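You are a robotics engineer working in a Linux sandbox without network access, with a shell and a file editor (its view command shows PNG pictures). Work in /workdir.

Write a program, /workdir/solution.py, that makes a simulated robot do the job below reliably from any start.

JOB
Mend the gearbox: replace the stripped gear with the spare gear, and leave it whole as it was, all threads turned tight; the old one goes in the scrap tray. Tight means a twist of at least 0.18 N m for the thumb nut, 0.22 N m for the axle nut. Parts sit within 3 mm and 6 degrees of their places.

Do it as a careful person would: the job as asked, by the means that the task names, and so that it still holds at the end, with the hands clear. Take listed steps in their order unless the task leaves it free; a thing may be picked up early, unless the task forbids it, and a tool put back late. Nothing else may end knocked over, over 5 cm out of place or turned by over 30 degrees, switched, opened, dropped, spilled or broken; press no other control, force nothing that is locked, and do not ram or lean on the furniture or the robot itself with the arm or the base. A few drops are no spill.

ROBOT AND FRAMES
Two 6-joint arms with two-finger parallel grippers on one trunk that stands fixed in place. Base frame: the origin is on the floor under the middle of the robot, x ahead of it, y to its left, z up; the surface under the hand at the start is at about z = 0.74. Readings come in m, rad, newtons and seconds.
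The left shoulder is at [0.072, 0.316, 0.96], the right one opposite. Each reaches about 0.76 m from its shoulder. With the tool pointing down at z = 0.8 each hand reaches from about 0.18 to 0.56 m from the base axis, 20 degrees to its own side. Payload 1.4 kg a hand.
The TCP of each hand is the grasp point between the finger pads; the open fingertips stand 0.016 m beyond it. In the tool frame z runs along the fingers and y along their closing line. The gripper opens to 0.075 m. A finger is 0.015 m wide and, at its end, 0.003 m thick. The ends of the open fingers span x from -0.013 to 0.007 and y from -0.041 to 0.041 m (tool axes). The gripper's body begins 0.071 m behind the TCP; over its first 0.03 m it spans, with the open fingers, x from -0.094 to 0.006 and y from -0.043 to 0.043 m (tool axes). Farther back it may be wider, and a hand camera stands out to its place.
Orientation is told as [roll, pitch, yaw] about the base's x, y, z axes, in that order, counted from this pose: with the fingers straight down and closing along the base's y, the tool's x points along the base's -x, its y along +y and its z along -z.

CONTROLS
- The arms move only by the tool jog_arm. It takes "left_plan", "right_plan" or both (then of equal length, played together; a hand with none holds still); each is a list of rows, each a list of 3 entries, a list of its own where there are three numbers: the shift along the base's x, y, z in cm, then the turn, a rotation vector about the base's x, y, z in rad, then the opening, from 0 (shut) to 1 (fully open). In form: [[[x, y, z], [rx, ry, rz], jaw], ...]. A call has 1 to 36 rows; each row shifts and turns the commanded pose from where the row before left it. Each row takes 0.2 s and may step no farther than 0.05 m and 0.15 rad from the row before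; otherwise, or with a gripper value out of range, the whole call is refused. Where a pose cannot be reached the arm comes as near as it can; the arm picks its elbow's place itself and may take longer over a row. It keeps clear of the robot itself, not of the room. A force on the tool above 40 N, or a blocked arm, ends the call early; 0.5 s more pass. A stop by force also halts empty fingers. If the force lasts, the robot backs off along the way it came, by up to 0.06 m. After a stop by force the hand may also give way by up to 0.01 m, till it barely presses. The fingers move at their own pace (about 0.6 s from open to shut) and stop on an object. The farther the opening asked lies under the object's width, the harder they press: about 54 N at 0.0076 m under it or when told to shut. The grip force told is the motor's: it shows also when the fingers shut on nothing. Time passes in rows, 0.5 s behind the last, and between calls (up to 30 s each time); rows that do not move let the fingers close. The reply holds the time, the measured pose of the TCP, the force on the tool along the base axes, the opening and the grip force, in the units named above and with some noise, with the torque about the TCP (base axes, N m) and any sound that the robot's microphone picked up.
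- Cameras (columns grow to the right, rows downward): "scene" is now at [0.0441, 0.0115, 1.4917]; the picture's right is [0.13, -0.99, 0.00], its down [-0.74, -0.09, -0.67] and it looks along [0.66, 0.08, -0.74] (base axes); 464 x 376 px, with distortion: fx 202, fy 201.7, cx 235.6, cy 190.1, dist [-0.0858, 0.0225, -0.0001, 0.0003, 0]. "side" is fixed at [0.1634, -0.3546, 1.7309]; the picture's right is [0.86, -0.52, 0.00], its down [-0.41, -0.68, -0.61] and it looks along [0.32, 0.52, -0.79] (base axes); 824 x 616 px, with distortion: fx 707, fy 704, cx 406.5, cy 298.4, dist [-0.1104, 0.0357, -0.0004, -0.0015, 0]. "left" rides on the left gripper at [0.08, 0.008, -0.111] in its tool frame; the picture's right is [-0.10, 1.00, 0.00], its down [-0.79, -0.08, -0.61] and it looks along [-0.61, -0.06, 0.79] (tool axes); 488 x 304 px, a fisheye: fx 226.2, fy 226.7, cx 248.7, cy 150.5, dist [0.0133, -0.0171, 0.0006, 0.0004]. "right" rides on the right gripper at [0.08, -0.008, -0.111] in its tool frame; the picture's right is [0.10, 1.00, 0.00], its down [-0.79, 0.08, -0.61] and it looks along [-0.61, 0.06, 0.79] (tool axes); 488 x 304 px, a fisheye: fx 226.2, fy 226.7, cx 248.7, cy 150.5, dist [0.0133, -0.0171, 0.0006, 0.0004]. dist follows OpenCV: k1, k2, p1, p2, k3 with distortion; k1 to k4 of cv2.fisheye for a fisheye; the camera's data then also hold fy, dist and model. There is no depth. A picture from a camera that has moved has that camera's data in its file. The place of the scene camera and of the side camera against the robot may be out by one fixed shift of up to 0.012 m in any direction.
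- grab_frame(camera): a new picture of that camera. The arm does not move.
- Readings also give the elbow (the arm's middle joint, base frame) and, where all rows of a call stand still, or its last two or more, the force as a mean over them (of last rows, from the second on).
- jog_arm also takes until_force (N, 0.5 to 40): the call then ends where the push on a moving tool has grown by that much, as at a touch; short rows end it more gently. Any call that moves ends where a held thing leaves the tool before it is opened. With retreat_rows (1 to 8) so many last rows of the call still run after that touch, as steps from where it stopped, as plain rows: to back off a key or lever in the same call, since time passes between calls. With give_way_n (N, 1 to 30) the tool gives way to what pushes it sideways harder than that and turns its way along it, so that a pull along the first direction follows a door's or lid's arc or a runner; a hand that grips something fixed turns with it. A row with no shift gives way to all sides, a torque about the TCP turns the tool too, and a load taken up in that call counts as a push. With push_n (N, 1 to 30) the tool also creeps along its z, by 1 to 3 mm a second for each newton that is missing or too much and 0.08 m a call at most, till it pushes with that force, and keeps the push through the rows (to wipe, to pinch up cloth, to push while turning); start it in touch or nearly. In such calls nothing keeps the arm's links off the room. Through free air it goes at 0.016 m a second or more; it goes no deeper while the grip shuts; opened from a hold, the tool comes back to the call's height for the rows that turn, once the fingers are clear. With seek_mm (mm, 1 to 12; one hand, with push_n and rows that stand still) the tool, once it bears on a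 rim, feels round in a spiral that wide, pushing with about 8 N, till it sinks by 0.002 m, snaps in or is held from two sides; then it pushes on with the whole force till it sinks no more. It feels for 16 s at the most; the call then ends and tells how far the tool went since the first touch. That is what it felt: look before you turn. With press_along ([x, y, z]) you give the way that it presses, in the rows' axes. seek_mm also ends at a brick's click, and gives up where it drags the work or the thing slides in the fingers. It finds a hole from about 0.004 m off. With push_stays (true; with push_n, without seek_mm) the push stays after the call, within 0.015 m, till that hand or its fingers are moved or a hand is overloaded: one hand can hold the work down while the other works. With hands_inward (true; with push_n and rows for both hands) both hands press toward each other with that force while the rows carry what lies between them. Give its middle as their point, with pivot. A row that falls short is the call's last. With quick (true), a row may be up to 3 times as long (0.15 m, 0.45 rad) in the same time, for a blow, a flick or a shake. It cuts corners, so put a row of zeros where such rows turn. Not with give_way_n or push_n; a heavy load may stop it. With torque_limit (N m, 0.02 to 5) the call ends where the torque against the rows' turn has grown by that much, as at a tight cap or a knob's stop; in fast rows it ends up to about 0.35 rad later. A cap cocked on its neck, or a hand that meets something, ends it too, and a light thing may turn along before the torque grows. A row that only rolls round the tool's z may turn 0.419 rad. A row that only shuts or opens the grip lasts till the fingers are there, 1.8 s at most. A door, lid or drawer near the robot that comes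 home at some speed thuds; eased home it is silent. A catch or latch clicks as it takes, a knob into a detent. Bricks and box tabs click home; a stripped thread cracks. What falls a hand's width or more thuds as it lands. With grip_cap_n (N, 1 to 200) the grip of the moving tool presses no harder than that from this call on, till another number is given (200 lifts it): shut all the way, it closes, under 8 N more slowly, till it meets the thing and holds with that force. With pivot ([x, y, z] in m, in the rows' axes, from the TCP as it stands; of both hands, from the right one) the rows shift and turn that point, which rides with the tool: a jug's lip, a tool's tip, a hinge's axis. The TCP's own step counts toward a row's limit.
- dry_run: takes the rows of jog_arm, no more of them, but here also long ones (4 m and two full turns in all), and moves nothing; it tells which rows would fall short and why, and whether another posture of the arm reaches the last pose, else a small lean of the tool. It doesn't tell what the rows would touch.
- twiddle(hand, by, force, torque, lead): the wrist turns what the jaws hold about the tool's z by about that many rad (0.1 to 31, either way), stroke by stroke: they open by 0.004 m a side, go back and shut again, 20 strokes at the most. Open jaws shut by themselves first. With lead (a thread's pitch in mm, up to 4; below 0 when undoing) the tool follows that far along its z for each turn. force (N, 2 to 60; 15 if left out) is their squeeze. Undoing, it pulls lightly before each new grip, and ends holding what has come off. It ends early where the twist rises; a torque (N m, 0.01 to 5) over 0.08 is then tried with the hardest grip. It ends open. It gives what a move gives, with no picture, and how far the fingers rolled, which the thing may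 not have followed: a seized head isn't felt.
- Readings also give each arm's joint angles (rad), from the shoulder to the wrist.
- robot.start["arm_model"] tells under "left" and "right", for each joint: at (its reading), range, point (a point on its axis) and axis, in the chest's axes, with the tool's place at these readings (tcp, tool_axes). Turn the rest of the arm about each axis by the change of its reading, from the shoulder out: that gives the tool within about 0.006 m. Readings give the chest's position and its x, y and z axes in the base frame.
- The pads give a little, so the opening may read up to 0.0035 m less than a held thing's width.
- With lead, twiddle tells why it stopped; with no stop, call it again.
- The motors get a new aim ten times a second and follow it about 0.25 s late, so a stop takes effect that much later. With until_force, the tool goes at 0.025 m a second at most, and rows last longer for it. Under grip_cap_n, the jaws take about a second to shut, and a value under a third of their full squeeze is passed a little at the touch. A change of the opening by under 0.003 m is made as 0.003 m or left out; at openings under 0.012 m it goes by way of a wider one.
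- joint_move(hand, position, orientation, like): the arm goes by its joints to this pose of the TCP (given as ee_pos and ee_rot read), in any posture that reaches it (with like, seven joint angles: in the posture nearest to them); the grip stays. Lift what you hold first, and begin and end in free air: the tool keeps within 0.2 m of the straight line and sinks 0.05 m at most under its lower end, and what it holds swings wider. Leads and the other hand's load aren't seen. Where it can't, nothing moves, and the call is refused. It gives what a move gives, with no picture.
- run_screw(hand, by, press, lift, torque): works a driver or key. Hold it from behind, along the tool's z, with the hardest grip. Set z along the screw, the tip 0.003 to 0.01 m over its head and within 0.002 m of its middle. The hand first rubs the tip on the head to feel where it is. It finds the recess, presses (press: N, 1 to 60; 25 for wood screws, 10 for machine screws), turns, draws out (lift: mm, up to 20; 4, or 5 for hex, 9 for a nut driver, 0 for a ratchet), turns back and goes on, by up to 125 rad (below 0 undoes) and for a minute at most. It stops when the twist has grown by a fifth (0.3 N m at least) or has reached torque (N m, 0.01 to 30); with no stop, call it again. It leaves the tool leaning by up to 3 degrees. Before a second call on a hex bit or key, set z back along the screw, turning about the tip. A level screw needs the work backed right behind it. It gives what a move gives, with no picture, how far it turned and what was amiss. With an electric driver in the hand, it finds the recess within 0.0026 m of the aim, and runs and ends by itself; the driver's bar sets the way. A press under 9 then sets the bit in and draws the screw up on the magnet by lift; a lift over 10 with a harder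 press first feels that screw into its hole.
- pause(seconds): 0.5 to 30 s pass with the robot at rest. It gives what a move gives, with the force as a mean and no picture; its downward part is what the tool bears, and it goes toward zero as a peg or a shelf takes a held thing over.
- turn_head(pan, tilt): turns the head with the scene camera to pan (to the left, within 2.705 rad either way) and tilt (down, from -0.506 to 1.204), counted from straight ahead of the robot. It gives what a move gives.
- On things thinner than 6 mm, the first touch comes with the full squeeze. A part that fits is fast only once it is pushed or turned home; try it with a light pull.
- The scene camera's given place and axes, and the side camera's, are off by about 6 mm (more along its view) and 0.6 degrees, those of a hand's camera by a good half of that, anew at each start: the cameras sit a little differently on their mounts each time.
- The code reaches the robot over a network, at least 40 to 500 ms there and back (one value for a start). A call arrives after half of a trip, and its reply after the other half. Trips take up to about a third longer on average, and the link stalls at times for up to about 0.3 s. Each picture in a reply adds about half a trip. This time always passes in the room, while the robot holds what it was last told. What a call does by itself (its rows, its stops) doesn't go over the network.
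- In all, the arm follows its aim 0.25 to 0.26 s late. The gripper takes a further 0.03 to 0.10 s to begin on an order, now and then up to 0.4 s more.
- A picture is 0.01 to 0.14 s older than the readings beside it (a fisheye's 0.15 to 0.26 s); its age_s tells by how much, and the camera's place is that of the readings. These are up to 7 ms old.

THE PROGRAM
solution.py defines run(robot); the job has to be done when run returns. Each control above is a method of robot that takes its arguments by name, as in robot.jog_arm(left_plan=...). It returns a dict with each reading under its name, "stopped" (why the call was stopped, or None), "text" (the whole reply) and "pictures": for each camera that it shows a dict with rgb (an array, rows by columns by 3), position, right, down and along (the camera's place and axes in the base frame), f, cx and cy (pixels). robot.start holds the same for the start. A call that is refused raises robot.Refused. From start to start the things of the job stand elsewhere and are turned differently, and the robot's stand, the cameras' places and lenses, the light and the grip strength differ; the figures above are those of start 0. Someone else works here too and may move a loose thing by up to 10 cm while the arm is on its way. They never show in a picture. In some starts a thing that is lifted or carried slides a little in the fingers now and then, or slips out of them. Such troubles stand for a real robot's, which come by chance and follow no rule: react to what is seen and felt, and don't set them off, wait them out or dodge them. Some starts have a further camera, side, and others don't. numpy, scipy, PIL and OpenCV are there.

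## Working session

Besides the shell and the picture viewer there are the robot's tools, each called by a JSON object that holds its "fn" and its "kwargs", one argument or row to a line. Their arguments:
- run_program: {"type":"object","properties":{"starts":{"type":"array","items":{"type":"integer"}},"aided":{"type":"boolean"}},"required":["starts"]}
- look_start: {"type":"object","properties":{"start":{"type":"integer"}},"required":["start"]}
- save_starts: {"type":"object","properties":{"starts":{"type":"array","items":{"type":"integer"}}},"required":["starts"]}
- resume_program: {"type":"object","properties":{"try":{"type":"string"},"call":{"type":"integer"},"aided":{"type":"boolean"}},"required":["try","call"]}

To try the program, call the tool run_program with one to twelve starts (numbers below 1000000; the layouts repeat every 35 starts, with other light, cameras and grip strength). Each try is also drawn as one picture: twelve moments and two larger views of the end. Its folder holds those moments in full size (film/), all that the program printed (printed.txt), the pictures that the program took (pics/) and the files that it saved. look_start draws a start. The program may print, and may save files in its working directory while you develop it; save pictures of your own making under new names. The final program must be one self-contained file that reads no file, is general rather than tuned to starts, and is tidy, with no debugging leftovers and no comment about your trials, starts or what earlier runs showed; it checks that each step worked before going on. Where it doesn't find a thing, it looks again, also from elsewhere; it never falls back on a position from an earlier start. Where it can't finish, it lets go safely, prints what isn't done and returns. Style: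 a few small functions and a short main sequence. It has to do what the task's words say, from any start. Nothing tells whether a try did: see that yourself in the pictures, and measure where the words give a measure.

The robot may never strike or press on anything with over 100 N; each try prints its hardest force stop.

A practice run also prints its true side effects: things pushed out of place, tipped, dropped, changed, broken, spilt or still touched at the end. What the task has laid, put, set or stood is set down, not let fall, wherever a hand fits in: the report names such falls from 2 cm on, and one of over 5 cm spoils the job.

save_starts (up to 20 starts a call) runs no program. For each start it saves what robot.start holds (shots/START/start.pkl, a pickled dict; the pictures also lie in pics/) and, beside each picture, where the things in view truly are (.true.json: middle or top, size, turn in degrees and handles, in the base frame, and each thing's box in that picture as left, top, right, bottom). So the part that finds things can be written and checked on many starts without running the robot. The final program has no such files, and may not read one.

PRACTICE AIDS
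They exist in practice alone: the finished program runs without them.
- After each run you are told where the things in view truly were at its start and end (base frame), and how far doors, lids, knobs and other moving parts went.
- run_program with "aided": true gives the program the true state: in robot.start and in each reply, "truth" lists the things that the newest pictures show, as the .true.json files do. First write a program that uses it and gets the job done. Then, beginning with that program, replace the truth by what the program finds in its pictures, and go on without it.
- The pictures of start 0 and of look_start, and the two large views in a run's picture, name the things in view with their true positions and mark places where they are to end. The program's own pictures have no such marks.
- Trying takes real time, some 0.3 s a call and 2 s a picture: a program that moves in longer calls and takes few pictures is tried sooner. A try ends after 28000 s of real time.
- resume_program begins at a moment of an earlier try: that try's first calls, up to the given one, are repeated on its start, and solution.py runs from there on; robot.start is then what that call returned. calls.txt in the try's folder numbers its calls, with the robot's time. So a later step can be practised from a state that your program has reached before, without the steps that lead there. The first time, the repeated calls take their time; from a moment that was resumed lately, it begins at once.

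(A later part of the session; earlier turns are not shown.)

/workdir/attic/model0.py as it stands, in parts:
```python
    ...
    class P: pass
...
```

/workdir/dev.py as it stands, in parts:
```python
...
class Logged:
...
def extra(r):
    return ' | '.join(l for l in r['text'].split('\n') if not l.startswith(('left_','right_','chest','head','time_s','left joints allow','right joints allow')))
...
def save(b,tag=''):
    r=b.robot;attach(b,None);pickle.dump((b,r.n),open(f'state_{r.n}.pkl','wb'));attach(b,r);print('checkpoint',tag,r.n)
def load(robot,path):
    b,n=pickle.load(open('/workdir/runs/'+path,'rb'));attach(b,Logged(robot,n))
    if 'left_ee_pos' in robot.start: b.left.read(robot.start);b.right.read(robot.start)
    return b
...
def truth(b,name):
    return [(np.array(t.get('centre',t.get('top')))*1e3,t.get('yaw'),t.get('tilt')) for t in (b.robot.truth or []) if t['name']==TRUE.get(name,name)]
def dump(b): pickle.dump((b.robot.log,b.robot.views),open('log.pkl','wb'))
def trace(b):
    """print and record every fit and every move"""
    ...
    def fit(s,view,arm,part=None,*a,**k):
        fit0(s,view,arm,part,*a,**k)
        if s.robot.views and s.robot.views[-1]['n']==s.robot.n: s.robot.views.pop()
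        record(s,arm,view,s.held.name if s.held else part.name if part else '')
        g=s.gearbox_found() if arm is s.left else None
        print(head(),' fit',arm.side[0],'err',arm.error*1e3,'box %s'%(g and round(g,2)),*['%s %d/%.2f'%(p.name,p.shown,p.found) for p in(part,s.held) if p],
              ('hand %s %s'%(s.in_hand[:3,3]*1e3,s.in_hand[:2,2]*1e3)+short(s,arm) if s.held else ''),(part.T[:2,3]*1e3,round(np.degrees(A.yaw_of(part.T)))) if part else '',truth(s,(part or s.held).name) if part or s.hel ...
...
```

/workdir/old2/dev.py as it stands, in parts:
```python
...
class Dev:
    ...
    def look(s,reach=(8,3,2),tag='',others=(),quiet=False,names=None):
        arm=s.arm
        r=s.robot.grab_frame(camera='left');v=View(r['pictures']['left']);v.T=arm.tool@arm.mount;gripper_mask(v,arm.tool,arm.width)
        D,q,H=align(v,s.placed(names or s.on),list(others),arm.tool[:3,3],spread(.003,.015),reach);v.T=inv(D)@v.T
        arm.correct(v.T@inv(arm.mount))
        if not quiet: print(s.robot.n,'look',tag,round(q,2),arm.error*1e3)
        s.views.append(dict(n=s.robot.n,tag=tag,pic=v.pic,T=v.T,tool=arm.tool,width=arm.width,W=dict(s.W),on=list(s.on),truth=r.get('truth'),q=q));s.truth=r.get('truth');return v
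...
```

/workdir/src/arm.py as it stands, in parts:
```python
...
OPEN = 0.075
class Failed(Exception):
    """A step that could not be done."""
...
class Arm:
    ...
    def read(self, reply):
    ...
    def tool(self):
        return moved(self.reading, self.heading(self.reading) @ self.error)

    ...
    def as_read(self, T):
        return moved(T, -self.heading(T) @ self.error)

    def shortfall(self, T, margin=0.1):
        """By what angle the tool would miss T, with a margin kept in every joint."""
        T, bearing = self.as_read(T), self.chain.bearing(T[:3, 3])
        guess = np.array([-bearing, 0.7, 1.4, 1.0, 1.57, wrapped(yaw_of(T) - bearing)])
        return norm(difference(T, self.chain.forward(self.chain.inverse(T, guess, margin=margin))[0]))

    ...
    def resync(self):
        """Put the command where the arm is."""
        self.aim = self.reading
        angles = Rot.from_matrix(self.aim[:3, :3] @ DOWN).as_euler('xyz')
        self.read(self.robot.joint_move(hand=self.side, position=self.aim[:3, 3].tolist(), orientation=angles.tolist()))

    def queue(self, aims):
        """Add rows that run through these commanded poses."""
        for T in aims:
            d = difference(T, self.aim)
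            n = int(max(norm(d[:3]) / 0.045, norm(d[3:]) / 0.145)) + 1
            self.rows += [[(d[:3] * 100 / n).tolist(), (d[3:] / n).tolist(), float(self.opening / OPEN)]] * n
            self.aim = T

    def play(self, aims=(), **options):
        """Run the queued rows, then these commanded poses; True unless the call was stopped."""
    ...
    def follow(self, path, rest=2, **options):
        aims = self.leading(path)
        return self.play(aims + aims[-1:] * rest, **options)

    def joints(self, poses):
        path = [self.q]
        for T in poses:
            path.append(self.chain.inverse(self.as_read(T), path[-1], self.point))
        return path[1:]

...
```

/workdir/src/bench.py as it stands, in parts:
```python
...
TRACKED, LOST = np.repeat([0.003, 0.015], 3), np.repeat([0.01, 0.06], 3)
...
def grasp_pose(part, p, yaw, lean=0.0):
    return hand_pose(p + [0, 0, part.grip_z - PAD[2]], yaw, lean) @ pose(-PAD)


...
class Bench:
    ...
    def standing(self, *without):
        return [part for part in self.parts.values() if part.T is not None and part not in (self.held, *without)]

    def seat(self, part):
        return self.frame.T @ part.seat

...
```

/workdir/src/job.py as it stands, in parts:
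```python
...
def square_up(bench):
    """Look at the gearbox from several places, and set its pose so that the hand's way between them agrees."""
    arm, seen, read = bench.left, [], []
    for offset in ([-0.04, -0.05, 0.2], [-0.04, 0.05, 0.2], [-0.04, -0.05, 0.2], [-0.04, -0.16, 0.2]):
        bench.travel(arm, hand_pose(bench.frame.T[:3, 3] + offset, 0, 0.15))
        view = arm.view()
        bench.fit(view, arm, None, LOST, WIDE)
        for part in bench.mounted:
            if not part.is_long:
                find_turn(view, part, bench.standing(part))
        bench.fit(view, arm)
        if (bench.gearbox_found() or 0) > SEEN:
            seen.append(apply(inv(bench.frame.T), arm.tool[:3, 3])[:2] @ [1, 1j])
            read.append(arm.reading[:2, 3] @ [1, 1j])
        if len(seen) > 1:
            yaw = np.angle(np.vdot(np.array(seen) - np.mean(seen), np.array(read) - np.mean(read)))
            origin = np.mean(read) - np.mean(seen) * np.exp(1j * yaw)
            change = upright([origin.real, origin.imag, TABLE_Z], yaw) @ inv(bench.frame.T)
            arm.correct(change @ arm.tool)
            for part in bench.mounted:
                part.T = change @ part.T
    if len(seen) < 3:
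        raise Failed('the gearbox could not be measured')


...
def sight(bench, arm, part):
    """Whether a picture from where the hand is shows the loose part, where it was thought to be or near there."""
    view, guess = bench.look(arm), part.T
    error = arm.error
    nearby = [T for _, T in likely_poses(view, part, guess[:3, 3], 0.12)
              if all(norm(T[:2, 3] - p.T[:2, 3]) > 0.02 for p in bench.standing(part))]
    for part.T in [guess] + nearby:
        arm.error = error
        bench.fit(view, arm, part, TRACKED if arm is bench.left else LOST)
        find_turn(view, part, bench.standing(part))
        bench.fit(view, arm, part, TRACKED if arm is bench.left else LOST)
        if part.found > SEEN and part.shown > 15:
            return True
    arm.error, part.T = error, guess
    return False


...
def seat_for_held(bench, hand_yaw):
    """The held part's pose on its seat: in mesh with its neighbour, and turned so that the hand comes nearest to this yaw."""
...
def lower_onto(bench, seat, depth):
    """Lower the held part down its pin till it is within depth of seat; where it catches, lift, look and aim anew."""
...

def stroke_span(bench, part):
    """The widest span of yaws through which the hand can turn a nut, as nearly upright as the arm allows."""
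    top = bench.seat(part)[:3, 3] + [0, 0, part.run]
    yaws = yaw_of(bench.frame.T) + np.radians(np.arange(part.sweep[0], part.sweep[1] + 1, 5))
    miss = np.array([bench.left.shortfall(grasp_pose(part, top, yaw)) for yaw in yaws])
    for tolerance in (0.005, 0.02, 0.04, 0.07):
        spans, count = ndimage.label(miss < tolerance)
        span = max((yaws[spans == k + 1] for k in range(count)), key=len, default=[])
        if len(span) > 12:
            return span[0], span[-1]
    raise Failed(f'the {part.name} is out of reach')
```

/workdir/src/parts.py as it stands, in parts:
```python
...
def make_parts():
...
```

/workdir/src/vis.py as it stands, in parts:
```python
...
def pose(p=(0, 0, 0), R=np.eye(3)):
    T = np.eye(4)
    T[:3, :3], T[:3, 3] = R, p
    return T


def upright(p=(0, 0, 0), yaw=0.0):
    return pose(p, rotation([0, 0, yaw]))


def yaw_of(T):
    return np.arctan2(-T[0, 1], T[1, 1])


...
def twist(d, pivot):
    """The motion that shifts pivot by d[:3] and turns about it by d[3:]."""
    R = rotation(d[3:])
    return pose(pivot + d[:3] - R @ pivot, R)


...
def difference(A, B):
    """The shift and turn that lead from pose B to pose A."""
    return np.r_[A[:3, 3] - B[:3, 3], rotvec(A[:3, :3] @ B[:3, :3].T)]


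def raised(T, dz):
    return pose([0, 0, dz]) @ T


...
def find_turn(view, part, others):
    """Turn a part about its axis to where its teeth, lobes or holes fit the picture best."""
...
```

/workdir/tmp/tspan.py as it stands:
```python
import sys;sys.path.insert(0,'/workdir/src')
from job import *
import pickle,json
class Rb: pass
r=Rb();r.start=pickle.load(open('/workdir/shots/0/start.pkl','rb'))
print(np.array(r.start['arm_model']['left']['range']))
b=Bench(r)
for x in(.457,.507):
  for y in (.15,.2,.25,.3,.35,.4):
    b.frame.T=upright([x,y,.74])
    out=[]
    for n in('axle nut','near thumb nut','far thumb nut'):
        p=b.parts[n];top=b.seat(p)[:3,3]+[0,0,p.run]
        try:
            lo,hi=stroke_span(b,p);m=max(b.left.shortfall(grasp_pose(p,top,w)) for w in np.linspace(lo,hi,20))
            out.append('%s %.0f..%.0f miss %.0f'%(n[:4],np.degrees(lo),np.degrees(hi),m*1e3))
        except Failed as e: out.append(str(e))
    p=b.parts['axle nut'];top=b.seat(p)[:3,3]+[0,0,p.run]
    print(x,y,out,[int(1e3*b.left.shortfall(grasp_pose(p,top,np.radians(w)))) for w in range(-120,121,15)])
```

```bash
cd /workdir && cat >> tmp/tspan.py <<'EOF'
print()
for x,y in((.507,.15),(.507,.25),(.507,.3),(.507,.35),(.457,.25),(.457,.4)):
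    b.frame.T=upright([x,y,.74]);print(x,y,'   yaw',list(range(-135,121,15)))
    for n,dz in(('axle nut',0),('axle nut',.014),('near thumb nut',0),('near thumb nut',.014),('wheel',.06),('output gear',.108),('bridge',.092),('spacer',.022)):
        p=b.parts[n];top=b.seat(p)[:3,3]+[0,0,dz]
        print('  %-16s'%n,dz,[int(1e3*b.left.shortfall(grasp_pose(p,top,np.radians(w)),.05)) for w in range(-135,121,15)])
for s in (0,9,4):
    st=pickle.load(open(f'/workdir/shots/{s}/start.pkl','rb'));print(st['chest position'],st['arm_model']['left']['point'][0])
EOF
python3 tmp/tspan.py | tail -60
```

```text
0.507 0.35 ['axle -110..-45 miss 2', 'near -100..100 miss 0', 'far  35..115 miss 0'] [141, 0, 0, 0, 0, 2, 22, 36, 44, 43, 35, 19, 0, 0, 0, 0, 0]
0.507 0.4 ['axle -105..-45 miss 13', 'near -100..100 miss 0', 'far  35..115 miss 0'] [245, 0, 0, 0, 0, 13, 36, 54, 65, 68, 62, 49, 29, 5, 0, 0, 0]

0.507 0.15    yaw [-135, -120, -105, -90, -75, -60, -45, -30, -15, 0, 15, 30, 45, 60, 75, 90, 105, 120]
  axle nut         0 [0, 0, 0, 0, 19, 45, 65, 77, 79, 72, 56, 33, 5, 0, 0, 0, 55, 301]
  axle nut         0.014 [0, 0, 0, 16, 45, 70, 90, 102, 105, 97, 82, 59, 31, 1, 0, 0, 55, 301]
  near thumb nut   0 [0, 0, 108, 281, 447, 603, 740, 837, 732, 593, 437, 270, 97, 0, 0, 12, 261, 509]
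  near thumb nut   0.014 [0, 11, 70, 232, 394, 544, 672, 747, 665, 535, 384, 222, 61, 8, 0, 12, 261, 509]
  wheel            0.06 [0, 1, 29, 59, 88, 113, 133, 145, 147, 140, 125, 102, 75, 45, 16, 0, 55, 301]
  output gear      0.108 [0, 7, 36, 65, 94, 120, 139, 151, 153, 146, 131, 108, 81, 51, 22, 0, 55, 301]
  bridge           0.092 [0, 0, 19, 51, 81, 107, 127, 137, 137, 127, 108, 82, 52, 20, 0, 0, 117, 364]
  spacer           0.022 [0, 0, 0, 12, 41, 67, 87, 99, 101, 94, 78, 56, 28, 0, 0, 0, 55, 301]
0.507 0.25    yaw [-135, -120, -105, -90, -75, -60, -45, -30, -15, 0, 15, 30, 45, 60, 75, 90, 105, 120]
  axle nut         0 [133, 0, 0, 0, 0, 0, 0, 1, 10, 11, 3, 0, 0, 0, 0, 0, 0, 97]
  axle nut         0.014 [133, 0, 0, 0, 0, 0, 12, 28, 37, 38, 30, 15, 0, 0, 0, 0, 0, 97]
  near thumb nut   0 [0, 0, 0, 0, 0, 0, 0, 0, 0, 0, 0, 0, 0, 0, 0, 0, 80, 327]
  near thumb nut   0.014 [0, 0, 0, 0, 0, 0, 0, 12, 45, 5, 0, 0, 0, 0, 0, 0, 80, 327]
  wheel            0.06 [133, 0, 0, 0, 10, 36, 57, 74, 83, 83, 76, 60, 39, 14, 0, 0, 0, 97]
  output gear      0.108 [133, 0, 0, 0, 17, 42, 64, 80, 89, 90, 82, 67, 46, 21, 0, 0, 0, 97]
  bridge           0.092 [67, 0, 0, 0, 0, 5, 27, 41, 48, 47, 36, 19, 0, 0, 0, 0, 0, 165]
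  spacer           0.022 [133, 0, 0, 0, 0, 0, 8, 25, 34, 34, 27, 11, 0, 0, 0, 0, 0, 97]
0.507 0.3    yaw [-135, -120, -105, -90, -75, -60, -45, -30, -15, 0, 15, 30, 45, 60, 75, 90, 105, 120]
  axle nut         0 [236, 0, 0, 0, 0, 0, 0, 0, 0, 3, 0, 0, 0, 0, 0, 0, 0, 0]
  axle nut         0.014 [236, 0, 0, 0, 0, 0, 0, 14, 26, 31, 26, 14, 0, 0, 0, 0, 0, 0]
  near thumb nut   0 [8, 0, 0, 0, 0, 0, 0, 0, 0, 0, 0, 0, 0, 0, 0, 0, 0, 227]
  near thumb nut   0.014 [8, 0, 0, 0, 0, 0, 0, 0, 0, 0, 0, 0, 0, 0, 0, 0, 0, 227]
  wheel            0.06 [236, 0, 0, 0, 0, 18, 41, 60, 72, 76, 72, 60, 41, 18, 0, 0, 0, 0]
  output gear      0.108 [236, 0, 0, 0, 0, 25, 48, 67, 79, 83, 79, 67, 48, 25, 0, 0, 0, 0]
  bridge           0.092 [169, 0, 0, 0, 0, 0, 0, 18, 28, 30, 23, 9, 0, 0, 0, 0, 0, 60]
  spacer           0.022 [236, 0, 0, 0, 0, 0, 0, 11, 23, 27, 23, 11, 0, 0, 0, 0, 0, 0]
0.507 0.35    yaw [-135, -120, -105, -90, -75, -60, -45, -30, -15, 0, 15, 30, 45, 60, 75, 90, 105, 120]
  axle nut         0 [341, 96, 0, 0, 0, 0, 0, 0, 3, 11, 10, 1, 0, 0, 0, 0, 0, 0]
  axle nut         0.014 [341, 96, 0, 0, 0, 0, 0, 15, 30, 38, 37, 28, 12, 0, 0, 0, 0, 0]
  near thumb nut   0 [106, 0, 0, 0, 0, 0, 0, 0, 0, 0, 0, 0, 0, 0, 0, 0, 0, 124]
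  near thumb nut   0.014 [106, 0, 0, 0, 0, 0, 0, 0, 0, 0, 0, 0, 0, 0, 0, 0, 0, 124]
  wheel            0.06 [341, 96, 0, 0, 0, 14, 39, 60, 76, 83, 83, 74, 57, 36, 10, 0, 0, 0]
  output gear      0.108 [341, 96, 0, 0, 0, 21, 46, 67, 82, 90, 89, 80, 64, 42, 17, 0, 0, 0]
  bridge           0.092 [273, 28, 0, 0, 0, 0, 0, 9, 22, 27, 24, 13, 0, 0, 0, 0, 0, 0]
  spacer           0.022 [341, 96, 0, 0, 0, 0, 0, 11, 27, 34, 34, 25, 8, 0, 0, 0, 0, 0]
0.457 0.25    yaw [-135, -120, -105, -90, -75, -60, -45, -30, -15, 0, 15, 30, 45, 60, 75, 90, 105, 120]
  axle nut         0 [107, 0, 0, 0, 0, 0, 0, 0, 0, 0, 0, 0, 0, 0, 0, 0, 0, 97]
  axle nut         0.014 [107, 0, 0, 0, 0, 0, 0, 0, 0, 0, 0, 0, 0, 0, 0, 0, 0, 97]
  near thumb nut   0 [0, 0, 0, 0, 0, 0, 0, 0, 0, 0, 0, 0, 0, 0, 0, 0, 107, 351]
  near thumb nut   0.014 [0, 0, 0, 0, 0, 0, 0, 0, 0, 0, 0, 0, 0, 0, 0, 0, 107, 351]
  wheel            0.06 [107, 0, 0, 0, 0, 0, 0, 0, 0, 0, 0, 0, 0, 0, 0, 0, 0, 97]
  output gear      0.108 [107, 0, 0, 0, 0, 0, 0, 0, 0, 0, 0, 0, 0, 0, 0, 0, 0, 97]
  bridge           0.092 [35, 0, 0, 0, 0, 0, 0, 0, 0, 0, 0, 0, 0, 0, 0, 0, 0, 173]
  spacer           0.022 [107, 0, 0, 0, 0, 0, 0, 0, 0, 0, 0, 0, 0, 0, 0, 0, 0, 97]
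0.457 0.4    yaw [-135, -120, -105, -90, -75, -60, -45, -30, -15, 0, 15, 30, 45, 60, 75, 90, 105, 120]
  axle nut         0 [453, 212, 0, 0, 0, 0, 0, 0, 0, 0, 0, 0, 0, 0, 0, 0, 0, 0]
  axle nut         0.014 [453, 212, 0, 0, 0, 0, 0, 0, 0, 0, 0, 0, 0, 0, 0, 0, 0, 0]
  near thumb nut   0 [192, 0, 0, 0, 0, 0, 0, 0, 0, 0, 0, 0, 0, 0, 0, 0, 0, 11]
  near thumb nut   0.014 [192, 0, 0, 0, 0, 0, 0, 0, 0, 0, 0, 0, 0, 0, 0, 0, 0, 11]
  wheel            0.06 [453, 212, 0, 0, 0, 0, 0, 0, 0, 0, 0, 0, 0, 0, 0, 0, 0, 0]
  output gear      0.108 [453, 212, 0, 0, 0, 0, 0, 0, 0, 0, 0, 0, 0, 0, 0, 0, 0, 0]
  bridge           0.092 [378, 137, 0, 0, 0, 0, 0, 0, 0, 0, 0, 0, 0, 0, 0, 0, 0, 0]
  spacer           0.022 [453, 212, 0, 0, 0, 0, 0, 0, 0, 0, 0, 0, 0, 0, 0, 0, 0, 0]
[0.0002, -0.0, 0.96] [0.06, 0.3, -0.0409]
[-0.0, -0.0, 0.9601] [0.06, 0.3, -0.0409]
[0.0, -0.0001, 0.9599] [0.06, 0.3, -0.0409]
```

```bash
cd /workdir && python3 - <<'EOF'
p='src/job.py';s=open(p).read()
s=s[:s.index('def stroke_span')]+'''def stroke_span(bench, part):
    """The ends of the widest span of yaws through which the hand can turn a nut, as nearly upright as the arm allows."""
    top = bench.seat(part)[:3, 3] + [0, 0, part.run]
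    yaws = yaw_of(bench.frame.T) + np.radians(np.arange(part.sweep[0], part.sweep[1] + 1, 5))
    miss = np.array([bench.left.shortfall(grasp_pose(part, top, yaw)) for yaw in yaws])
    for tolerance, least in ((0.005, 13), (0.02, 11), (0.04, 7), (0.08, 5)):
        spans, count = ndimage.label(miss < tolerance)
        span = max((yaws[spans == k + 1] for k in range(count)), key=len, default=[])
        if len(span) >= least:
            return span[0], span[-1]
    raise Failed(f'the {part.name} is out of reach')


def arc(part, p, first, last):
    """The poses, row by row, of a hand that turns about a nut at p."""
    return [grasp_pose(part, p, yaw) for yaw in np.linspace(first, last, int(abs(last - first) / 0.115) + 2)[1:]]


def stroke(arm, part, first, last, press, pull, **options):
    """Shut on a nut and turn it, with the command lower by press on the way and higher by pull at the end."""
    poses = arc(part, np.r_[part.T[:2, 3], arm.tool[2, 3] - part.grip_z - press], first, last)
    arm.opening = 0
    arm.queue([arm.aim])
    return arm.follow(arm.joints(poses + [raised(poses[-1], pull * k) for k in (0.5, 1)]), grip_cap_n=40, **options)


def swing_back(bench, part, first, last, bias, look):
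    """Open and return to the beginning of the stroke, aiming off by bias; return how to aim off next time."""
    arm = bench.left
    arm.queue([arm.reading])
    arm.opening = part.opening
    arm.queue([arm.reading])
    if look:
        arm.play()
        arm.resync()
        bench.look(arm)
    poses = arc(part, part.T[:3, 3], last, first)
    if not arm.follow(arm.joints([pose(bias * (i + 1) / len(poses)) @ T for i, T in enumerate(poses)])):
        arm.resync()
    return np.clip(bias + 0.7 * (poses[-1] - arm.tool)[:3, 3], -0.008, 0.008)
'''
s=s.replace("""    view, guess = bench.look(arm), part.T
    error = arm.error
""","""    view, guess = bench.look(arm), part.T
    error = arm.error
""").replace("""        find_turn(view, part, bench.standing(part))
        bench.fit(view, arm, part, TRACKED if""","""        find_turn(view, part, bench.standing(part))
        arm.error = error
        bench.fit(view, arm, part, TRACKED if""")
open(p,'w').write(s)
s=open('dev.py').read()
s=s.replace("    if 'left_ee_pos' in robot.start:","""    import parts
    for k,p in parts.make_parts().items():
        o=b.parts[k].__dict__
        o.update({a:v for a,v in p.__dict__.items() if a not in('T','slack','shown','found')})
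    if 'left_ee_pos' in robot.start:""")
open('dev.py','w').write(s)
EOF
cat > solution.py <<'EOF'
import sys;sys.path.insert(0,'/workdir')
from dev import *
from job import *
R=np.radians
def run(robot):
    b=load(robot,'020_start0/state_971.pkl');arm=b.left;P=b.parts;lg=b.robot;p=b.held;trace(b)
    def show(tag):
        print(lg.n,tag,'yaw %.1f'%np.degrees(yaw_of(arm.tool)),'lead',difference(arm.aim,arm.reading)*1e3,'p',(arm.tool[:3,3]-b.seat(p)[:3,3]-[0,0,p.grip_z])*1e3,'F',arm.force,'M',arm.torque*1e3,'w %.1f'%(arm.width*1e3),lg.last['left_gripper_force'],extra(lg.last)[:200],[t for t in truth(b,p.name) if abs(t[0][1]-237)<10])
    try:
        last,first=stroke_span(b,p);print(np.degrees([first,last]))
        lower_onto(b,seat_for_held(b,first),p.run+.0015);show('on');save(b,'on stud')
        p.T=raised(b.seat(p),p.run);b.held=None;arm.point=np.zeros(3);bias=np.zeros(3)
        for i in range(18):
            ok=stroke(arm,p,first,last,.004,0,torque_limit=.2);show('stroke')
            if not ok: break
            p.T=raised(p.T,-min(p.pitch*(first-last)/2/np.pi,(p.T-b.seat(p))[2,3]))
            bias=swing_back(b,p,first,last,bias,i%4==3);show('back')
        save(b,'stopped')
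        arm.resync();show('resync')
        T=arm.tool;y=yaw_of(T);c=np.r_[p.T[:2,3],T[2,3]-p.grip_z]
        for k in range(1,16):
            arm.play([twist(np.r_[0,0,0,0,0,-.04*k],c)@arm.as_read(T)]*3);show('more %d'%k)
    finally:
        dump(b)
EOF
```

```text
(no output)
```

{"fn": "resume_program", "kwargs": {
  "try": "020_start0",
  "call": 971,
  "aided": true
}}

```text
start 0: the program ran to its end; ended at 2341 s after 30 calls; force stops 0; side effects: drive nut0 is still touched; picture: runs/021_start0/film.png
truly, at the start (base frame, m): spare gear middle [0.614, 0.213, 0.754], turned -5.0 degrees; output gear middle [0.507, 0.35, 0.827], turned -90.0 degrees; drive wheel middle [0.507, 0.35, 0.854], turned -90.0 degrees; bearing bridge middle [0.507, 0.317, 0.809], turned -90.0 degrees; spacer middle [0.507, 0.35, 0.877], turned -90.0 degrees; thumb nut middle [0.507, 0.398, 0.821], turned -90.0 degrees; thumb nut middle [0.507, 0.237, 0.821], turned -90.0 degrees; axle nut middle [0.507, 0.35, 0.891], turned -90.0 degrees; stripped gear middle [0.507, 0.307, 0.786], turned -90.0 degrees; scrap tray top [0.54, -0.203, 0.744], turned -88.0 degrees; scrap tray middle [0.54, -0.203, 0.754], turned -88.0 degrees
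truly, at the end (base frame, m): spare gear middle [0.507, 0.307, 0.786], turned -87.0 degrees; output gear middle [0.507, 0.35, 0.827], turned 147.0 degrees; drive wheel middle [0.291, 0.357, 0.769], turned 179.0 degrees; bearing bridge middle [0.507, 0.318, 0.809], turned -89.0 degrees; spacer middle [0.399, 0.517, 0.744], turned -180.0 degrees; thumb nut middle [0.507, 0.237, 0.826], turned 159.0 degrees; thumb nut middle [0.376, 0.151, 0.747], turned 81.0 degrees; axle nut middle [0.345, 0.345, 0.749], turned 100.0 degrees; stripped gear middle [0.482, 0.01, 0.754], turned 2.0 degrees; scrap tray top [0.54, -0.203, 0.744], turned -88.0 degrees; scrap tray middle [0.54, -0.203, 0.754], turned -88.0 degrees; leaflet middle [0.844, 0.204, 0.873], turned -92.0 degrees
169.0, 0)]
988 more 2 yaw -100.6 lead [ -0.3   0.2   0.1   0.1  -4.5 -39.7] p [-3.4 -3.6  0.5] F [ 1.5 -0.3  2.8] M [  10. -430.   50.] w 26.0 32.6  [(array([507., 237., 826.]), -171.0, 0)]
989 more 3 yaw -103.9 lead [ -0.    0.5   0.1   2.2  -3.4 -22.1] p [-3.7 -3.9  0.5] F [ 4.6 -1.3  2.9] M [ 20. -30.  60.] w 26.0 32.4  [(array([507., 237., 826.]), -174.0, 0)]
990 more 4 yaw -105.5 lead [ -0.3   0.    0.2   2.8  -8.  -34.3] p [-3.5 -3.3  0.4] F [ 0.9 -1.1  2.5] M [ -60. -430.   90.] w 26.0 32.3  [(array([507., 237., 826.]), -176.0, 0)]
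991 more 5 yaw -108.1 lead [ -0.2   0.4   0.2   2.9  -8.  -30.1] p [-3.7 -3.6  0.4] F [ 3.  -0.9  3. ] M [-100. -310.  100.] w 26.0 33.2  [(array([507., 237., 826.]), -178.0, 0)]
992 more 6 yaw -110.6 lead [ -0.1   0.4   0.3   4.   -7.8 -25.6] p [-3.9 -3.6  0.3] F [ 1.9 -1.9  2.2] M [ -70. -280.  120.] w 26.0 32.6  [(array([507., 237., 826.]), 179.0, 0)]
993 more 7 yaw -112.6 lead [ -0.1   0.    0.3   4.1  -7.5 -30. ] p [-3.9 -3.2  0.3] F [ 3.1 -0.9  3.1] M [-100. -300.   90.] w 26.0 32.9  [(array([507., 237., 826.]), 177.0, 0)]
994 more 8 yaw -115.2 lead [  0.1  -0.4   0.4   4.9  -7.3 -25.1] p [-4.2 -2.7  0.2] F [ 2.4 -0.4  3.2] M [-150. -310.   40.] w 26.0 32.4  [(array([507., 237., 826.]), 174.0, 0)]
995 more 9 yaw -117.1 lead [  0.1  -0.1   0.4   5.1  -7.5 -31.9] p [-4.3 -3.   0.2] F [ 1.3 -0.4  3.2] M [-170. -330.   70.] w 26.0 33.2  [(array([507., 237., 826.]), 172.0, 0)]
996 more 10 yaw -119.6 lead [  0.3   0.    0.5   3.9  -7.5 -28.7] p [-4.5 -3.   0.1] F [ 1.6 -0.1  2.9] M [-220. -360.   60.] w 26.0 33.3  [(array([507., 237., 826.]), 170.0, 0)]
997 more 11 yaw -122.2 lead [  0.4   0.    0.5   3.3  -5.4 -23.3] p [-4.7 -2.9  0.1] F [ 3.9 -0.9  3.3] M [-80.   0.  90.] w 26.0 33.3  [(array([507., 237., 826.]), 167.0, 0)]
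998 more 12 yaw -124.2 lead [  0.3  -0.6   0.6   1.9  -4.8 -28.4] p [-4.6 -2.2  0. ] F [ 3.  -1.   2.8] M [-180. -300.   70.] w 26.0 32.5  [(array([507., 237., 826.]), 165.0, 0)]
999 more 13 yaw -126.3 lead [  0.4  -0.4   0.6   0.3  -4.3 -31.1] p [-4.8 -2.3  0. ] F [1.2 0.5 3.4] M [-220. -330.   30.] w 26.0 33.1  [(array([507., 237., 826.]), 164.0, 0)]
1000 more 14 yaw -128.2 lead [  0.4  -0.7   0.7  -1.2  -9.3 -37.7] p [-4.8 -2.  -0.1] F [0.4 1.  2.7] M [-240. -400.   70.] w 26.2 33.1  [(array([507., 237., 826.]), 162.0, 0)]
1001 more 15 yaw -130.6 lead [  0.4  -0.5   0.7  -2.5 -10.  -36.1] p [-4.9 -2.1 -0.1] F [1.4 0.6 2.8] M [-260. -310.   90.] w 26.2 32.9  [(array([507., 237., 826.]), 159.0, 0)]
```

```bash
cd /workdir && head -n 22 runs/021_start0/printed.txt | cut -c1-420
```

```text
[ 100. -100.]
972 t2261  move l  off [   0.3    2.5   25.    -1.4   -4.  2236.4] miss [ 0.3  2.4 -1. ] F [ 1.7 -0.3 -0.3] w 25.8 
974 t2262  fit l err [ -2.4  -1.6   0.9  25.9 -25.8 -28.5] box 0.78 near thumb nut 31/0.78 hand [ 0.7 -0.1 17.6] [19.2  1.3] off [  -7.9    0.3   26.   -14.3  -20.7 2220. ]  [(array([500., 238., 847.]), 62.0, 1), (array([376., 151., 747.]), 81.0, 0)]
975 t2264  move l  off [  -3.7    1.3   11.6    9.8    3.5 2244.3] miss [-3.6  1.3 -2.3] F [-4.4 -0.5 -0.4] w 25.8 
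976 t2264  fit l err [ -2.1  -1.8   1.   26.8 -34.5 -34.7] box 0.81 near thumb nut 30/0.82 hand [ 0.9 -0.1 17.1] [23.4  0.7] off [  -3.3    0.8   12.3    3.6   -4.9 2238. ]  [(array([505., 238., 833.]), 63.0, 1), (array([376., 151., 747.]), 81.0, 0)]
977 t2266  nudge [ 3.3 -0.8]  off [  -0.8   -0.7   13.   -12.1   -4.  2235.6]
978 t2268  nudge [0.8 0.7]  off [  -0.     0.6   12.3  -10.6  -16.8 2234.4]
979 t2270  move l  off [  -0.2   -0.4    6.8   -7.3    3.4 2238.9] miss [-0.2 -0.3  4.6] F [-3.9 -1.3  3.7] w 25.8 
979 on yaw 99.5 lead [  2.1   1.9 -15.8 -10.6  14.6  29.8] p [-0.6  1.   3.8] F [-3.9 -1.3  3.7] M [ 140. -240.  -40.] w 25.8 32.2  [(array([507., 237., 827.]), 64.0, 0)]
checkpoint on stud 979
981 stroke yaw -99.3 lead [  7.3  -7.9   9.7 -31.4 -40.3 -34. ] p [-2.9 -2.5  2.4] F [ 3.   0.3 -0.1] M [  60. -230.   90.] w 25.5 31.2  [(array([507., 237., 827.]), -131.0, 0)]
982 back yaw 99.2 lead [  5.6  -4.6  13.1 -14.8 -43.2  15.9] p [-0.8 -0.5  6.3] F [ 4.4 -0.1 -0.2] M [ 10.  30. -30.] w 41.4 0.0  [(array([507., 237., 827.]), -130.0, 0)]
983 stroke yaw -99.4 lead [  7.4  -7.1  11.8 -29.1 -48.4 -32.6] p [-3.  -3.3  2.8] F [ 2.7 -0.5 -0.2] M [ -70. -280.   80.] w 25.8 31.8  [(array([507., 237., 826.]), 28.0, 0)]
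984 back yaw 99.6 lead [  6.4  -5.   13.7 -14.8 -43.6  10.1] p [-1.3  1.6  4.7] F [ 4.4 -0.5  0. ] M [ 30.  60. -60.] w 40.7 0.1  [(array([507., 237., 826.]), 28.0, 0)]
985 stroke yaw -98.4 lead [  7.9  -6.3  12.4 -25.9 -46.7 -50.4] p [-3.5 -4.   0.6] F [-1.1 -0.5  0. ] M [ -20. -370.  -10.] w 26.0 32.7 stopped in row 34 (left hand): the torque grew by the amount asked; the commanded pose is now the measured one [(array([507., 237., 826.]), -169.0, 0)]
checkpoint stopped 985
986 resync yaw -98.3 lead [ 0.  -0.5  0.  -0.7 -0.5 -0.8] p [-3.5 -3.5  0.6] F [-0.4  0.2 -0.4] M [ -10. -320.  -20.] w 26.0 32.5  [(array([507., 237., 826.]), -169.0, 0)]
987 more 1 yaw -98.6 lead [ -0.2   0.    0.    0.2  -0.1 -35. ] p [-3.4 -3.5  0.6] F [ 0.1 -0.4  1.5] M [ -60. -360.   80.] w 26.0 32.1  [(array([507., 237., 826.]), -169.0, 0)]
988 more 2 yaw -100.6 lead [ -0.3   0.2   0.1   0.1  -4.5 -39.7] p [-3.4 -3.6  0.5] F [ 1.5 -0.3  2.8] M [  10. -430.   50.] w 26.0 32.6  [(array([507., 237., 826.]), -171.0, 0)]
989 more 3 yaw -103.9 lead [ -0.    0.5   0.1   2.2  -3.4 -22.1] p [-3.7 -3.9  0.5] F [ 4.6 -1.3  2.9] M [ 20. -30.  60.] w 26.0 32.4  [(array([507., 237., 826.]), -174.0, 0)]
990 more 4 yaw -105.5 lead [ -0.3   0.    0.2   2.8  -8.  -34.3] p [-3.5 -3.3  0.4] F [ 0.9 -1.1  2.5] M [ -60. -430.   90.] w 26.0 32.3  [(array([507., 237., 826.]), -176.0, 0)]
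991 more 5 yaw -108.1 lead [ -0.2   0.4   0.2   2.9  -8.  -30.1] p [-3.7 -3.6  0.4] F [ 3.  -0.9  3. ] M [-100. -310.  100.] w 26.0 33.2  [(array([507., 237., 826.]), -178.0, 0)]
```

```bash
cd /workdir && python3 - <<'EOF'
p='src/job.py';s=open(p).read()
s=s.replace('''    return arm.follow(arm.joints(poses + [raised(poses[-1], pull * k) for k in (0.5, 1)]), grip_cap_n=40, **options)''','''    poses += [raised(poses[-1], pull * k) for k in (0.5, 1) if pull]
    return arm.follow(arm.joints(poses), grip_cap_n=40, **options)''')
open(p,'w').write(s)
p='src/arm.py';s=open(p).read()
s=s.replace('''            self.rows += [[(d[:3] * 100 / n).tolist(), (d[3:] / n).tolist(), float(self.opening / OPEN)]] * n''','''            shift, turn = np.round([d[:3] * 100 / n, d[3:] / n], 7).tolist()
            self.rows += [[shift, turn, float(self.opening / OPEN)]] * n''')
open(p,'w').write(s)
EOF
cat > solution.py <<'EOF'
import sys;sys.path.insert(0,'/workdir')
from dev import *
from job import *
R=np.radians
def run(robot):
    b=load(robot,'021_start0/state_985.pkl');arm=b.left;P=b.parts;lg=b.robot;p=P['near thumb nut'];trace(b)
    def show(tag):
        print(lg.n,tag,'yaw %.1f'%np.degrees(yaw_of(arm.tool)),'lead',difference(arm.aim,arm.reading)[3:]*1e3,'p',(arm.tool[:3,3]-b.seat(p)[:3,3]-[0,0,p.grip_z])*1e3,'F',arm.force,'M',arm.torque*1e3,'w %.1f'%(arm.width*1e3),lg.last['left_gripper_force'],extra(lg.last)[:100],[(t[0][2],t[1]) for t in truth(b,p.name) if abs(t[0][1]-237)<10])
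    try:
        last,first=stroke_span(b,p);bias=np.zeros(3);arm.resync()
        for i in range(14):
            p.T=raised(p.T,-min(p.pitch*(first-last)/2/np.pi,(p.T-b.seat(p))[2,3]))
            bias=swing_back(b,p,first,yaw_of(arm.tool),bias,i%4==3);show('back')
            if i==6: save(b,'before')
            ok=stroke(arm,p,first,last,.004,0,torque_limit=.2);show('stroke')
            if not ok:
                arm.resync()
                if i>6: break
        save(b,'stopped')
        show('resync')
        T=arm.tool;y=yaw_of(T);c=np.r_[p.T[:2,3],T[2,3]-p.grip_z]
        for k in range(1,22):
            arm.play([twist(np.r_[0,0,0,0,0,-.04*k],c)@arm.as_read(T)]*3);show('more %d'%k)
    finally:
        dump(b)
EOF
```

```text
(no output)
```

{"fn": "resume_program", "kwargs": {
  "try": "021_start0",
  "call": 985,
  "aided": true
}}

```text
start 0: the program ran to its end; ended at 2507 s after 48 calls; force stops 0; side effects: drive bridge is still touched; picture: runs/022_start0/film.png
truly, at the start (base frame, m): spare gear middle [0.614, 0.213, 0.754], turned -5.0 degrees; output gear middle [0.507, 0.35, 0.827], turned -90.0 degrees; drive wheel middle [0.507, 0.35, 0.854], turned -90.0 degrees; bearing bridge middle [0.507, 0.317, 0.809], turned -90.0 degrees; spacer middle [0.507, 0.35, 0.877], turned -90.0 degrees; thumb nut middle [0.507, 0.398, 0.821], turned -90.0 degrees; thumb nut middle [0.507, 0.237, 0.821], turned -90.0 degrees; axle nut middle [0.507, 0.35, 0.891], turned -90.0 degrees; stripped gear middle [0.507, 0.307, 0.786], turned -90.0 degrees; scrap tray top [0.54, -0.203, 0.744], turned -88.0 degrees; scrap tray middle [0.54, -0.203, 0.754], turned -88.0 degrees
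truly, at the end (base frame, m): spare gear middle [0.507, 0.307, 0.786], turned -87.0 degrees; output gear middle [0.507, 0.35, 0.827], turned 147.0 degrees; drive wheel middle [0.291, 0.357, 0.769], turned 179.0 degrees; bearing bridge middle [0.507, 0.318, 0.809], turned -90.0 degrees; spacer middle [0.399, 0.517, 0.744], turned -180.0 degrees; thumb nut middle [0.507, 0.237, 0.821], turned 61.0 degrees; thumb nut middle [0.376, 0.151, 0.747], turned 81.0 degrees; axle nut middle [0.345, 0.345, 0.749], turned 100.0 degrees; stripped gear middle [0.482, 0.01, 0.754], turned 2.0 degrees; scrap tray top [0.54, -0.203, 0.744], turned -88.0 degrees; scrap tray middle [0.54, -0.203, 0.754], turned -88.0 degrees; leaflet middle [0.844, 0.204, 0.873], turned -92.0 degrees
 25.1 28.6  [(np.float64(821.0), 62.0)]
1018 more 6 yaw -79.1 lead [  1.7  -2.2 -29. ] p [ 1.4 -8.5 -2.6] F [ 4.9 -1.7  3. ] M [ 90. -70. 180.] w 24.6 30.8  [(np.float64(821.0), 62.0)]
1019 more 7 yaw -80.4 lead [  1.5  -5.2 -46.1] p [ 1.2 -8.9 -2.7] F [ 2.2 -2.7  3.1] M [  60. -280.  230.] w 24.6 30.7  [(np.float64(821.0), 62.0)]
1020 more 8 yaw -82.6 lead [  3.   -3.2 -48. ] p [ 1.  -8.8 -2.8] F [ 1.5 -2.   2.3] M [  80. -220.  290.] w 24.6 30.5  [(np.float64(821.0), 62.0)]
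1021 more 9 yaw -84.8 lead [  4.3  -3.3 -49.5] p [ 0.9 -9.3 -3. ] F [ 4.1 -2.3  3.1] M [ 120. -170.  310.] w 24.6 30.3  [(np.float64(821.0), 61.0)]
1022 more 10 yaw -89.8 lead [33.6 -5.7 -4.1] p [ -0.9 -19.2  -3.8] F [-1.1 -0.2 -0.9] M [10. 20.  0.] w 0.0 41.3 stopped in row 3 (left hand): the held thing left the tool; the commanded pose is now the measured o [(np.float64(821.0), 61.0)]
1023 more 11 yaw -90.8 lead [ 35.   -5.4 -25.9] p [ -0.1 -19.6  -3.9] F [ 1.4 -0.5 -0.3] M [ 10. -40.  50.] w 0.0 42.0  [(np.float64(821.0), 61.0)]
1024 more 12 yaw -93.3 lead [ 38.2 -10.5 -23.4] p [ -0.3 -19.7  -4.9] F [ 2.7 -1.3  0.7] M [ 80. -70.  40.] w 0.0 41.0  [(np.float64(821.0), 61.0)]
1025 more 13 yaw -95.6 lead [ 39.3 -10.5 -22.3] p [  0.9 -20.8  -5.2] F [ 2.4 -0.7  0.4] M [ 0.  0. 60.] w 0.0 41.5  [(np.float64(821.0), 61.0)]
1026 more 14 yaw -97.9 lead [ 38.2 -24.  -21.3] p [ -2.5 -20.7  -9.5] F [ 4.6 -1.5  0.4] M [-20.  50.  50.] w 0.0 41.7  [(np.float64(821.0), 61.0)]
1027 more 15 yaw -100.1 lead [ 37.8 -31.  -23.8] p [ -3.6 -20.7 -11.1] F [ 4.5 -2.1  0.4] M [-20.  20.  40.] w 0.0 41.7  [(np.float64(821.0), 61.0)]
1028 more 16 yaw -102.4 lead [ 38.  -34.7 -22.8] p [ -4.  -20.5 -12.4] F [ 4.8 -2.2  1.1] M [ 30.  30. -10.] w 0.0 41.7  [(np.float64(821.0), 61.0)]
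1029 more 17 yaw -104.7 lead [ 39.1 -36.2 -23.6] p [ -4.4 -20.5 -12.9] F [ 3.8 -2.2  0.7] M [-10.  30.  50.] w 0.0 41.4  [(np.float64(821.0), 61.0)]
1030 more 18 yaw -106.9 lead [ 37.3 -39.6 -25. ] p [ -4.6 -20.7 -13.6] F [ 5.4 -2.3  0.1] M [ 0. 10. 50.] w 0.0 41.9  [(np.float64(821.0), 61.0)]
1031 more 19 yaw -109.0 lead [ 36.9 -42.4 -28.1] p [ -4.7 -20.5 -14. ] F [ 3.2 -1.2 -0.3] M [-40. -30.  40.] w 0.0 41.6  [(np.float64(821.0), 61.0)]
1032 more 20 yaw -111.6 lead [ 36.  -46.1 -23.2] p [ -4.8 -20.8 -14.6] F [ 4.3 -2.   0. ] M [-10. -20.  50.] w 0.0 41.7  [(np.float64(821.0), 61.0)]
1033 more 21 yaw -113.8 lead [ 35.3 -48.3 -25.2] p [ -5.3 -20.9 -14.7] F [ 4.6 -2.5 -0.1] M [-10.  50.  50.] w 0.0 41.5  [(np.float64(821.0), 61.0)]
```

```bash
cd /workdir; cat runs/022_start0/printed.txt | cut -c1-260
```

```text
987 back yaw 99.4 lead [-14.8 -44.4  13.5] p [-0.6 -0.2  5.4] F [4.5 0.7 0.6] M [ 30.  70. -30.] w 40.9 0.0  [(np.float64(826.0), -169.0)]
988 stroke yaw 86.0 lead [  71.   100.1 3010.3] p [-0.7  1.6  3.8] F [ 1.6 -0.4  3.2] M [-100. -490.  -60.] w 25.3 32.3 stopped in row 5 (left hand): the torque grew by the amount asked; the commanded pose is now the mea [(np.float64(826.0), 177.0)]
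990 back yaw 99.3 lead [ -0.6 -46.4  14.5] p [-1.6  0.9  3.6] F [ 2.3  0.9 -0.9] M [  0.   0. -40.] w 41.4 0.1  [(np.float64(826.0), 178.0)]
991 stroke yaw -99.3 lead [-26.2 -45.4 -33.7] p [-3.3 -4.5  1.2] F [ 3.  -0.3 -0.3] M [  40. -310.   20.] w 26.0 32.3  [(np.float64(825.0), -20.0)]
992 back yaw 99.4 lead [-13.2 -43.2  13.1] p [0.3 2.1 3.6] F [ 4.8  0.2 -1.3] M [  20.    0. -100.] w 40.9 0.0  [(np.float64(825.0), -20.0)]
993 stroke yaw -99.3 lead [-25.9 -42.5 -34.2] p [-3.3 -4.9  0.8] F [ 2.6 -0.5 -0.1] M [  20. -290.   70.] w 25.3 31.7  [(np.float64(825.0), 142.0)]
996 t2370  fit l err [  0.4  -2.6   2.4  37.4 -28.3 -32.7] box 0.82   
997 back yaw 99.5 lead [-13.3 -46.2  11.7] p [-0.3  2.   3.1] F [ 4.3  0.  -0.4] M [ 60.  30. -60.] w 41.2 0.0  [(np.float64(825.0), 142.0)]
998 stroke yaw -99.5 lead [-13.7 -38.6 -31.6] p [-1.1 -7.4  0.7] F [ 1.7 -0.6  0.3] M [ -10. -260.   50.] w 25.5 31.2  [(np.float64(824.0), -60.0)]
999 back yaw 99.2 lead [-14.5 -43.6  15.8] p [-0.1  2.   3.3] F [ 4.4  0.5 -0.3] M [ 40.  70. -60.] w 40.7 0.1  [(np.float64(824.0), -60.0)]
1000 stroke yaw -99.6 lead [-14.2 -37.  -28.9] p [-1.4 -7.9  0.3] F [ 3.6 -1.1  1. ] M [ -30. -180.   50.] w 25.3 30.2  [(np.float64(824.0), 105.0)]
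1001 back yaw 99.5 lead [-12.6 -45.2  11.9] p [-1.3  2.5  0.8] F [ 3.4 -0.3  0.4] M [ 40.  30. -30.] w 41.4 0.1  [(np.float64(824.0), 106.0)]
1002 stroke yaw -99.4 lead [-14.1 -35.2 -33.2] p [-1.2 -7.2 -0.9] F [ 1.5 -1.   1.1] M [ -30. -290.   90.] w 25.3 31.8  [(np.float64(823.0), -95.0)]
1003 back yaw 99.5 lead [-13.4 -45.9  11.6] p [-0.4  2.1  1. ] F [ 4.8  0.5 -0.1] M [ 30.  30. -90.] w 41.4 0.1  [(np.float64(823.0), -95.0)]
checkpoint before 1003
1004 stroke yaw -99.5 lead [-16.7 -38.1 -31.3] p [-1.3 -7.6 -1.4] F [ 2.6 -0.9  0.2] M [ -10. -310.  110.] w 26.0 32.2  [(np.float64(822.0), 66.0)]
1007 t2443  fit l err [  0.6  -2.2   1.8  36.5 -29.4 -29.8] box 0.8   
1008 back yaw 99.4 lead [-14.6 -41.7  12.7] p [1.6 1.6 1.4] F [ 4.3  0.2 -1.1] M [ 20.  50. -60.] w 40.9 0.1  [(np.float64(822.0), 66.0)]
1009 stroke yaw -100.2 lead [-18.8 -40.7 -19.6] p [-1.  -6.1 -1. ] F [ 4.3 -1.1  0.4] M [ 50. 130.  50.] w 25.3 31.2  [(np.float64(822.0), -132.0)]
1010 back yaw 99.2 lead [-14.9 -46.4  15.9] p [-0.1  2.4  0.3] F [4.3 0.8 0.6] M [ 50.  40. -60.] w 41.4 0.0  [(np.float64(822.0), -132.0)]
1011 stroke yaw -67.0 lead [ -17.7  -53.3 -597.6] p [ 1.9 -6.8 -2.5] F [-1.   0.3  0.1] M [  80.  -50. -120.] w 25.5 31.6 stopped in row 28 (left hand): the torque grew by the amount asked; the commanded pose is now the me [(np.float64(821.0), 63.0)]
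checkpoint stopped 1012
1012 resync yaw -67.0 lead [-0.1 -0.  -0.1] p [ 1.9 -6.7 -2.5] F [ 0.4  0.  -0.7] M [30. 30. 20.] w 25.5 31.7  [(np.float64(821.0), 63.0)]
1013 more 1 yaw -67.3 lead [  0.3   0.9 -34.7] p [ 1.9 -7.3 -2.5] F [2.1 0.  0.9] M [ 10. -10. 170.] w 25.5 31.3  [(np.float64(821.0), 62.0)]
1014 more 2 yaw -68.2 lead [  0.6   0.4 -59.9] p [ 2.1 -7.3 -2.5] F [ 1.9 -2.3  2.5] M [  60. -130.  310.] w 25.5 31.0  [(np.float64(821.0), 62.0)]
1015 more 3 yaw -70.8 lead [  0.6  -1.4 -55.1] p [ 2.1 -7.9 -2.6] F [ 3.6 -2.1  3. ] M [ 10. -40. 340.] w 25.5 31.7  [(np.float64(821.0), 62.0)]
1016 more 4 yaw -74.5 lead [ -0.3  -4.  -28.9] p [ 1.8 -8.2 -2.8] F [ 3.  -1.9  3.1] M [  40. -130.  140.] w 25.3 29.2  [(np.float64(821.0), 62.0)]
1017 more 5 yaw -76.2 lead [  0.4  -7.4 -39.3] p [ 1.7 -8.3 -2.8] F [ 1.7 -2.1  2.5] M [  70. -290.  160.] w 25.1 28.6  [(np.float64(821.0), 62.0)]
1018 more 6 yaw -79.1 lead [  1.7  -2.2 -29. ] p [ 1.4 -8.5 -2.6] F [ 4.9 -1.7  3. ] M [ 90. -70. 180.] w 24.6 30.8  [(np.float64(821.0), 62.0)]
1019 more 7 yaw -80.4 lead [  1.5  -5.2 -46.1] p [ 1.2 -8.9 -2.7] F [ 2.2 -2.7  3.1] M [  60. -280.  230.] w 24.6 30.7  [(np.float64(821.0), 62.0)]
1020 more 8 yaw -82.6 lead [  3.   -3.2 -48. ] p [ 1.  -8.8 -2.8] F [ 1.5 -2.   2.3] M [  80. -220.  290.] w 24.6 30.5  [(np.float64(821.0), 62.0)]
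1021 more 9 yaw -84.8 lead [  4.3  -3.3 -49.5] p [ 0.9 -9.3 -3. ] F [ 4.1 -2.3  3.1] M [ 120. -170.  310.] w 24.6 30.3  [(np.float64(821.0), 61.0)]
1022 more 10 yaw -89.8 lead [33.6 -5.7 -4.1] p [ -0.9 -19.2  -3.8] F [-1.1 -0.2 -0.9] M [10. 20.  0.] w 0.0 41.3 stopped in row 3 (left hand): the held thing left the tool; the commanded pose is now the measured o [(np.float64(821.0), 61.0)]
1023 more 11 yaw -90.8 lead [ 35.   -5.4 -25.9] p [ -0.1 -19.6  -3.9] F [ 1.4 -0.5 -0.3] M [ 10. -40.  50.] w 0.0 42.0  [(np.float64(821.0), 61.0)]
1024 more 12 yaw -93.3 lead [ 38.2 -10.5 -23.4] p [ -0.3 -19.7  -4.9] F [ 2.7 -1.3  0.7] M [ 80. -70.  40.] w 0.0 41.0  [(np.float64(821.0), 61.0)]
1025 more 13 yaw -95.6 lead [ 39.3 -10.5 -22.3] p [  0.9 -20.8  -5.2] F [ 2.4 -0.7  0.4] M [ 0.  0. 60.] w 0.0 41.5  [(np.float64(821.0), 61.0)]
1026 more 14 yaw -97.9 lead [ 38.2 -24.  -21.3] p [ -2.5 -20.7  -9.5] F [ 4.6 -1.5  0.4] M [-20.  50.  50.] w 0.0 41.7  [(np.float64(821.0), 61.0)]
1027 more 15 yaw -100.1 lead [ 37.8 -31.  -23.8] p [ -3.6 -20.7 -11.1] F [ 4.5 -2.1  0.4] M [-20.  20.  40.] w 0.0 41.7  [(np.float64(821.0), 61.0)]
1028 more 16 yaw -102.4 lead [ 38.  -34.7 -22.8] p [ -4.  -20.5 -12.4] F [ 4.8 -2.2  1.1] M [ 30.  30. -10.] w 0.0 41.7  [(np.float64(821.0), 61.0)]
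1029 more 17 yaw -104.7 lead [ 39.1 -36.2 -23.6] p [ -4.4 -20.5 -12.9] F [ 3.8 -2.2  0.7] M [-10.  30.  50.] w 0.0 41.4  [(np.float64(821.0), 61.0)]
1030 more 18 yaw -106.9 lead [ 37.3 -39.6 -25. ] p [ -4.6 -20.7 -13.6] F [ 5.4 -2.3  0.1] M [ 0. 10. 50.] w 0.0 41.9  [(np.float64(821.0), 61.0)]
1031 more 19 yaw -109.0 lead [ 36.9 -42.4 -28.1] p [ -4.7 -20.5 -14. ] F [ 3.2 -1.2 -0.3] M [-40. -30.  40.] w 0.0 41.6  [(np.float64(821.0), 61.0)]
1032 more 20 yaw -111.6 lead [ 36.  -46.1 -23.2] p [ -4.8 -20.8 -14.6] F [ 4.3 -2.   0. ] M [-10. -20.  50.] w 0.0 41.7  [(np.float64(821.0), 61.0)]
1033 more 21 yaw -113.8 lead [ 35.3 -48.3 -25.2] p [ -5.3 -20.9 -14.7] F [ 4.6 -2.5 -0.1] M [-10.  50.  50.] w 0.0 41.5  [(np.float64(821.0), 61.0)]
```

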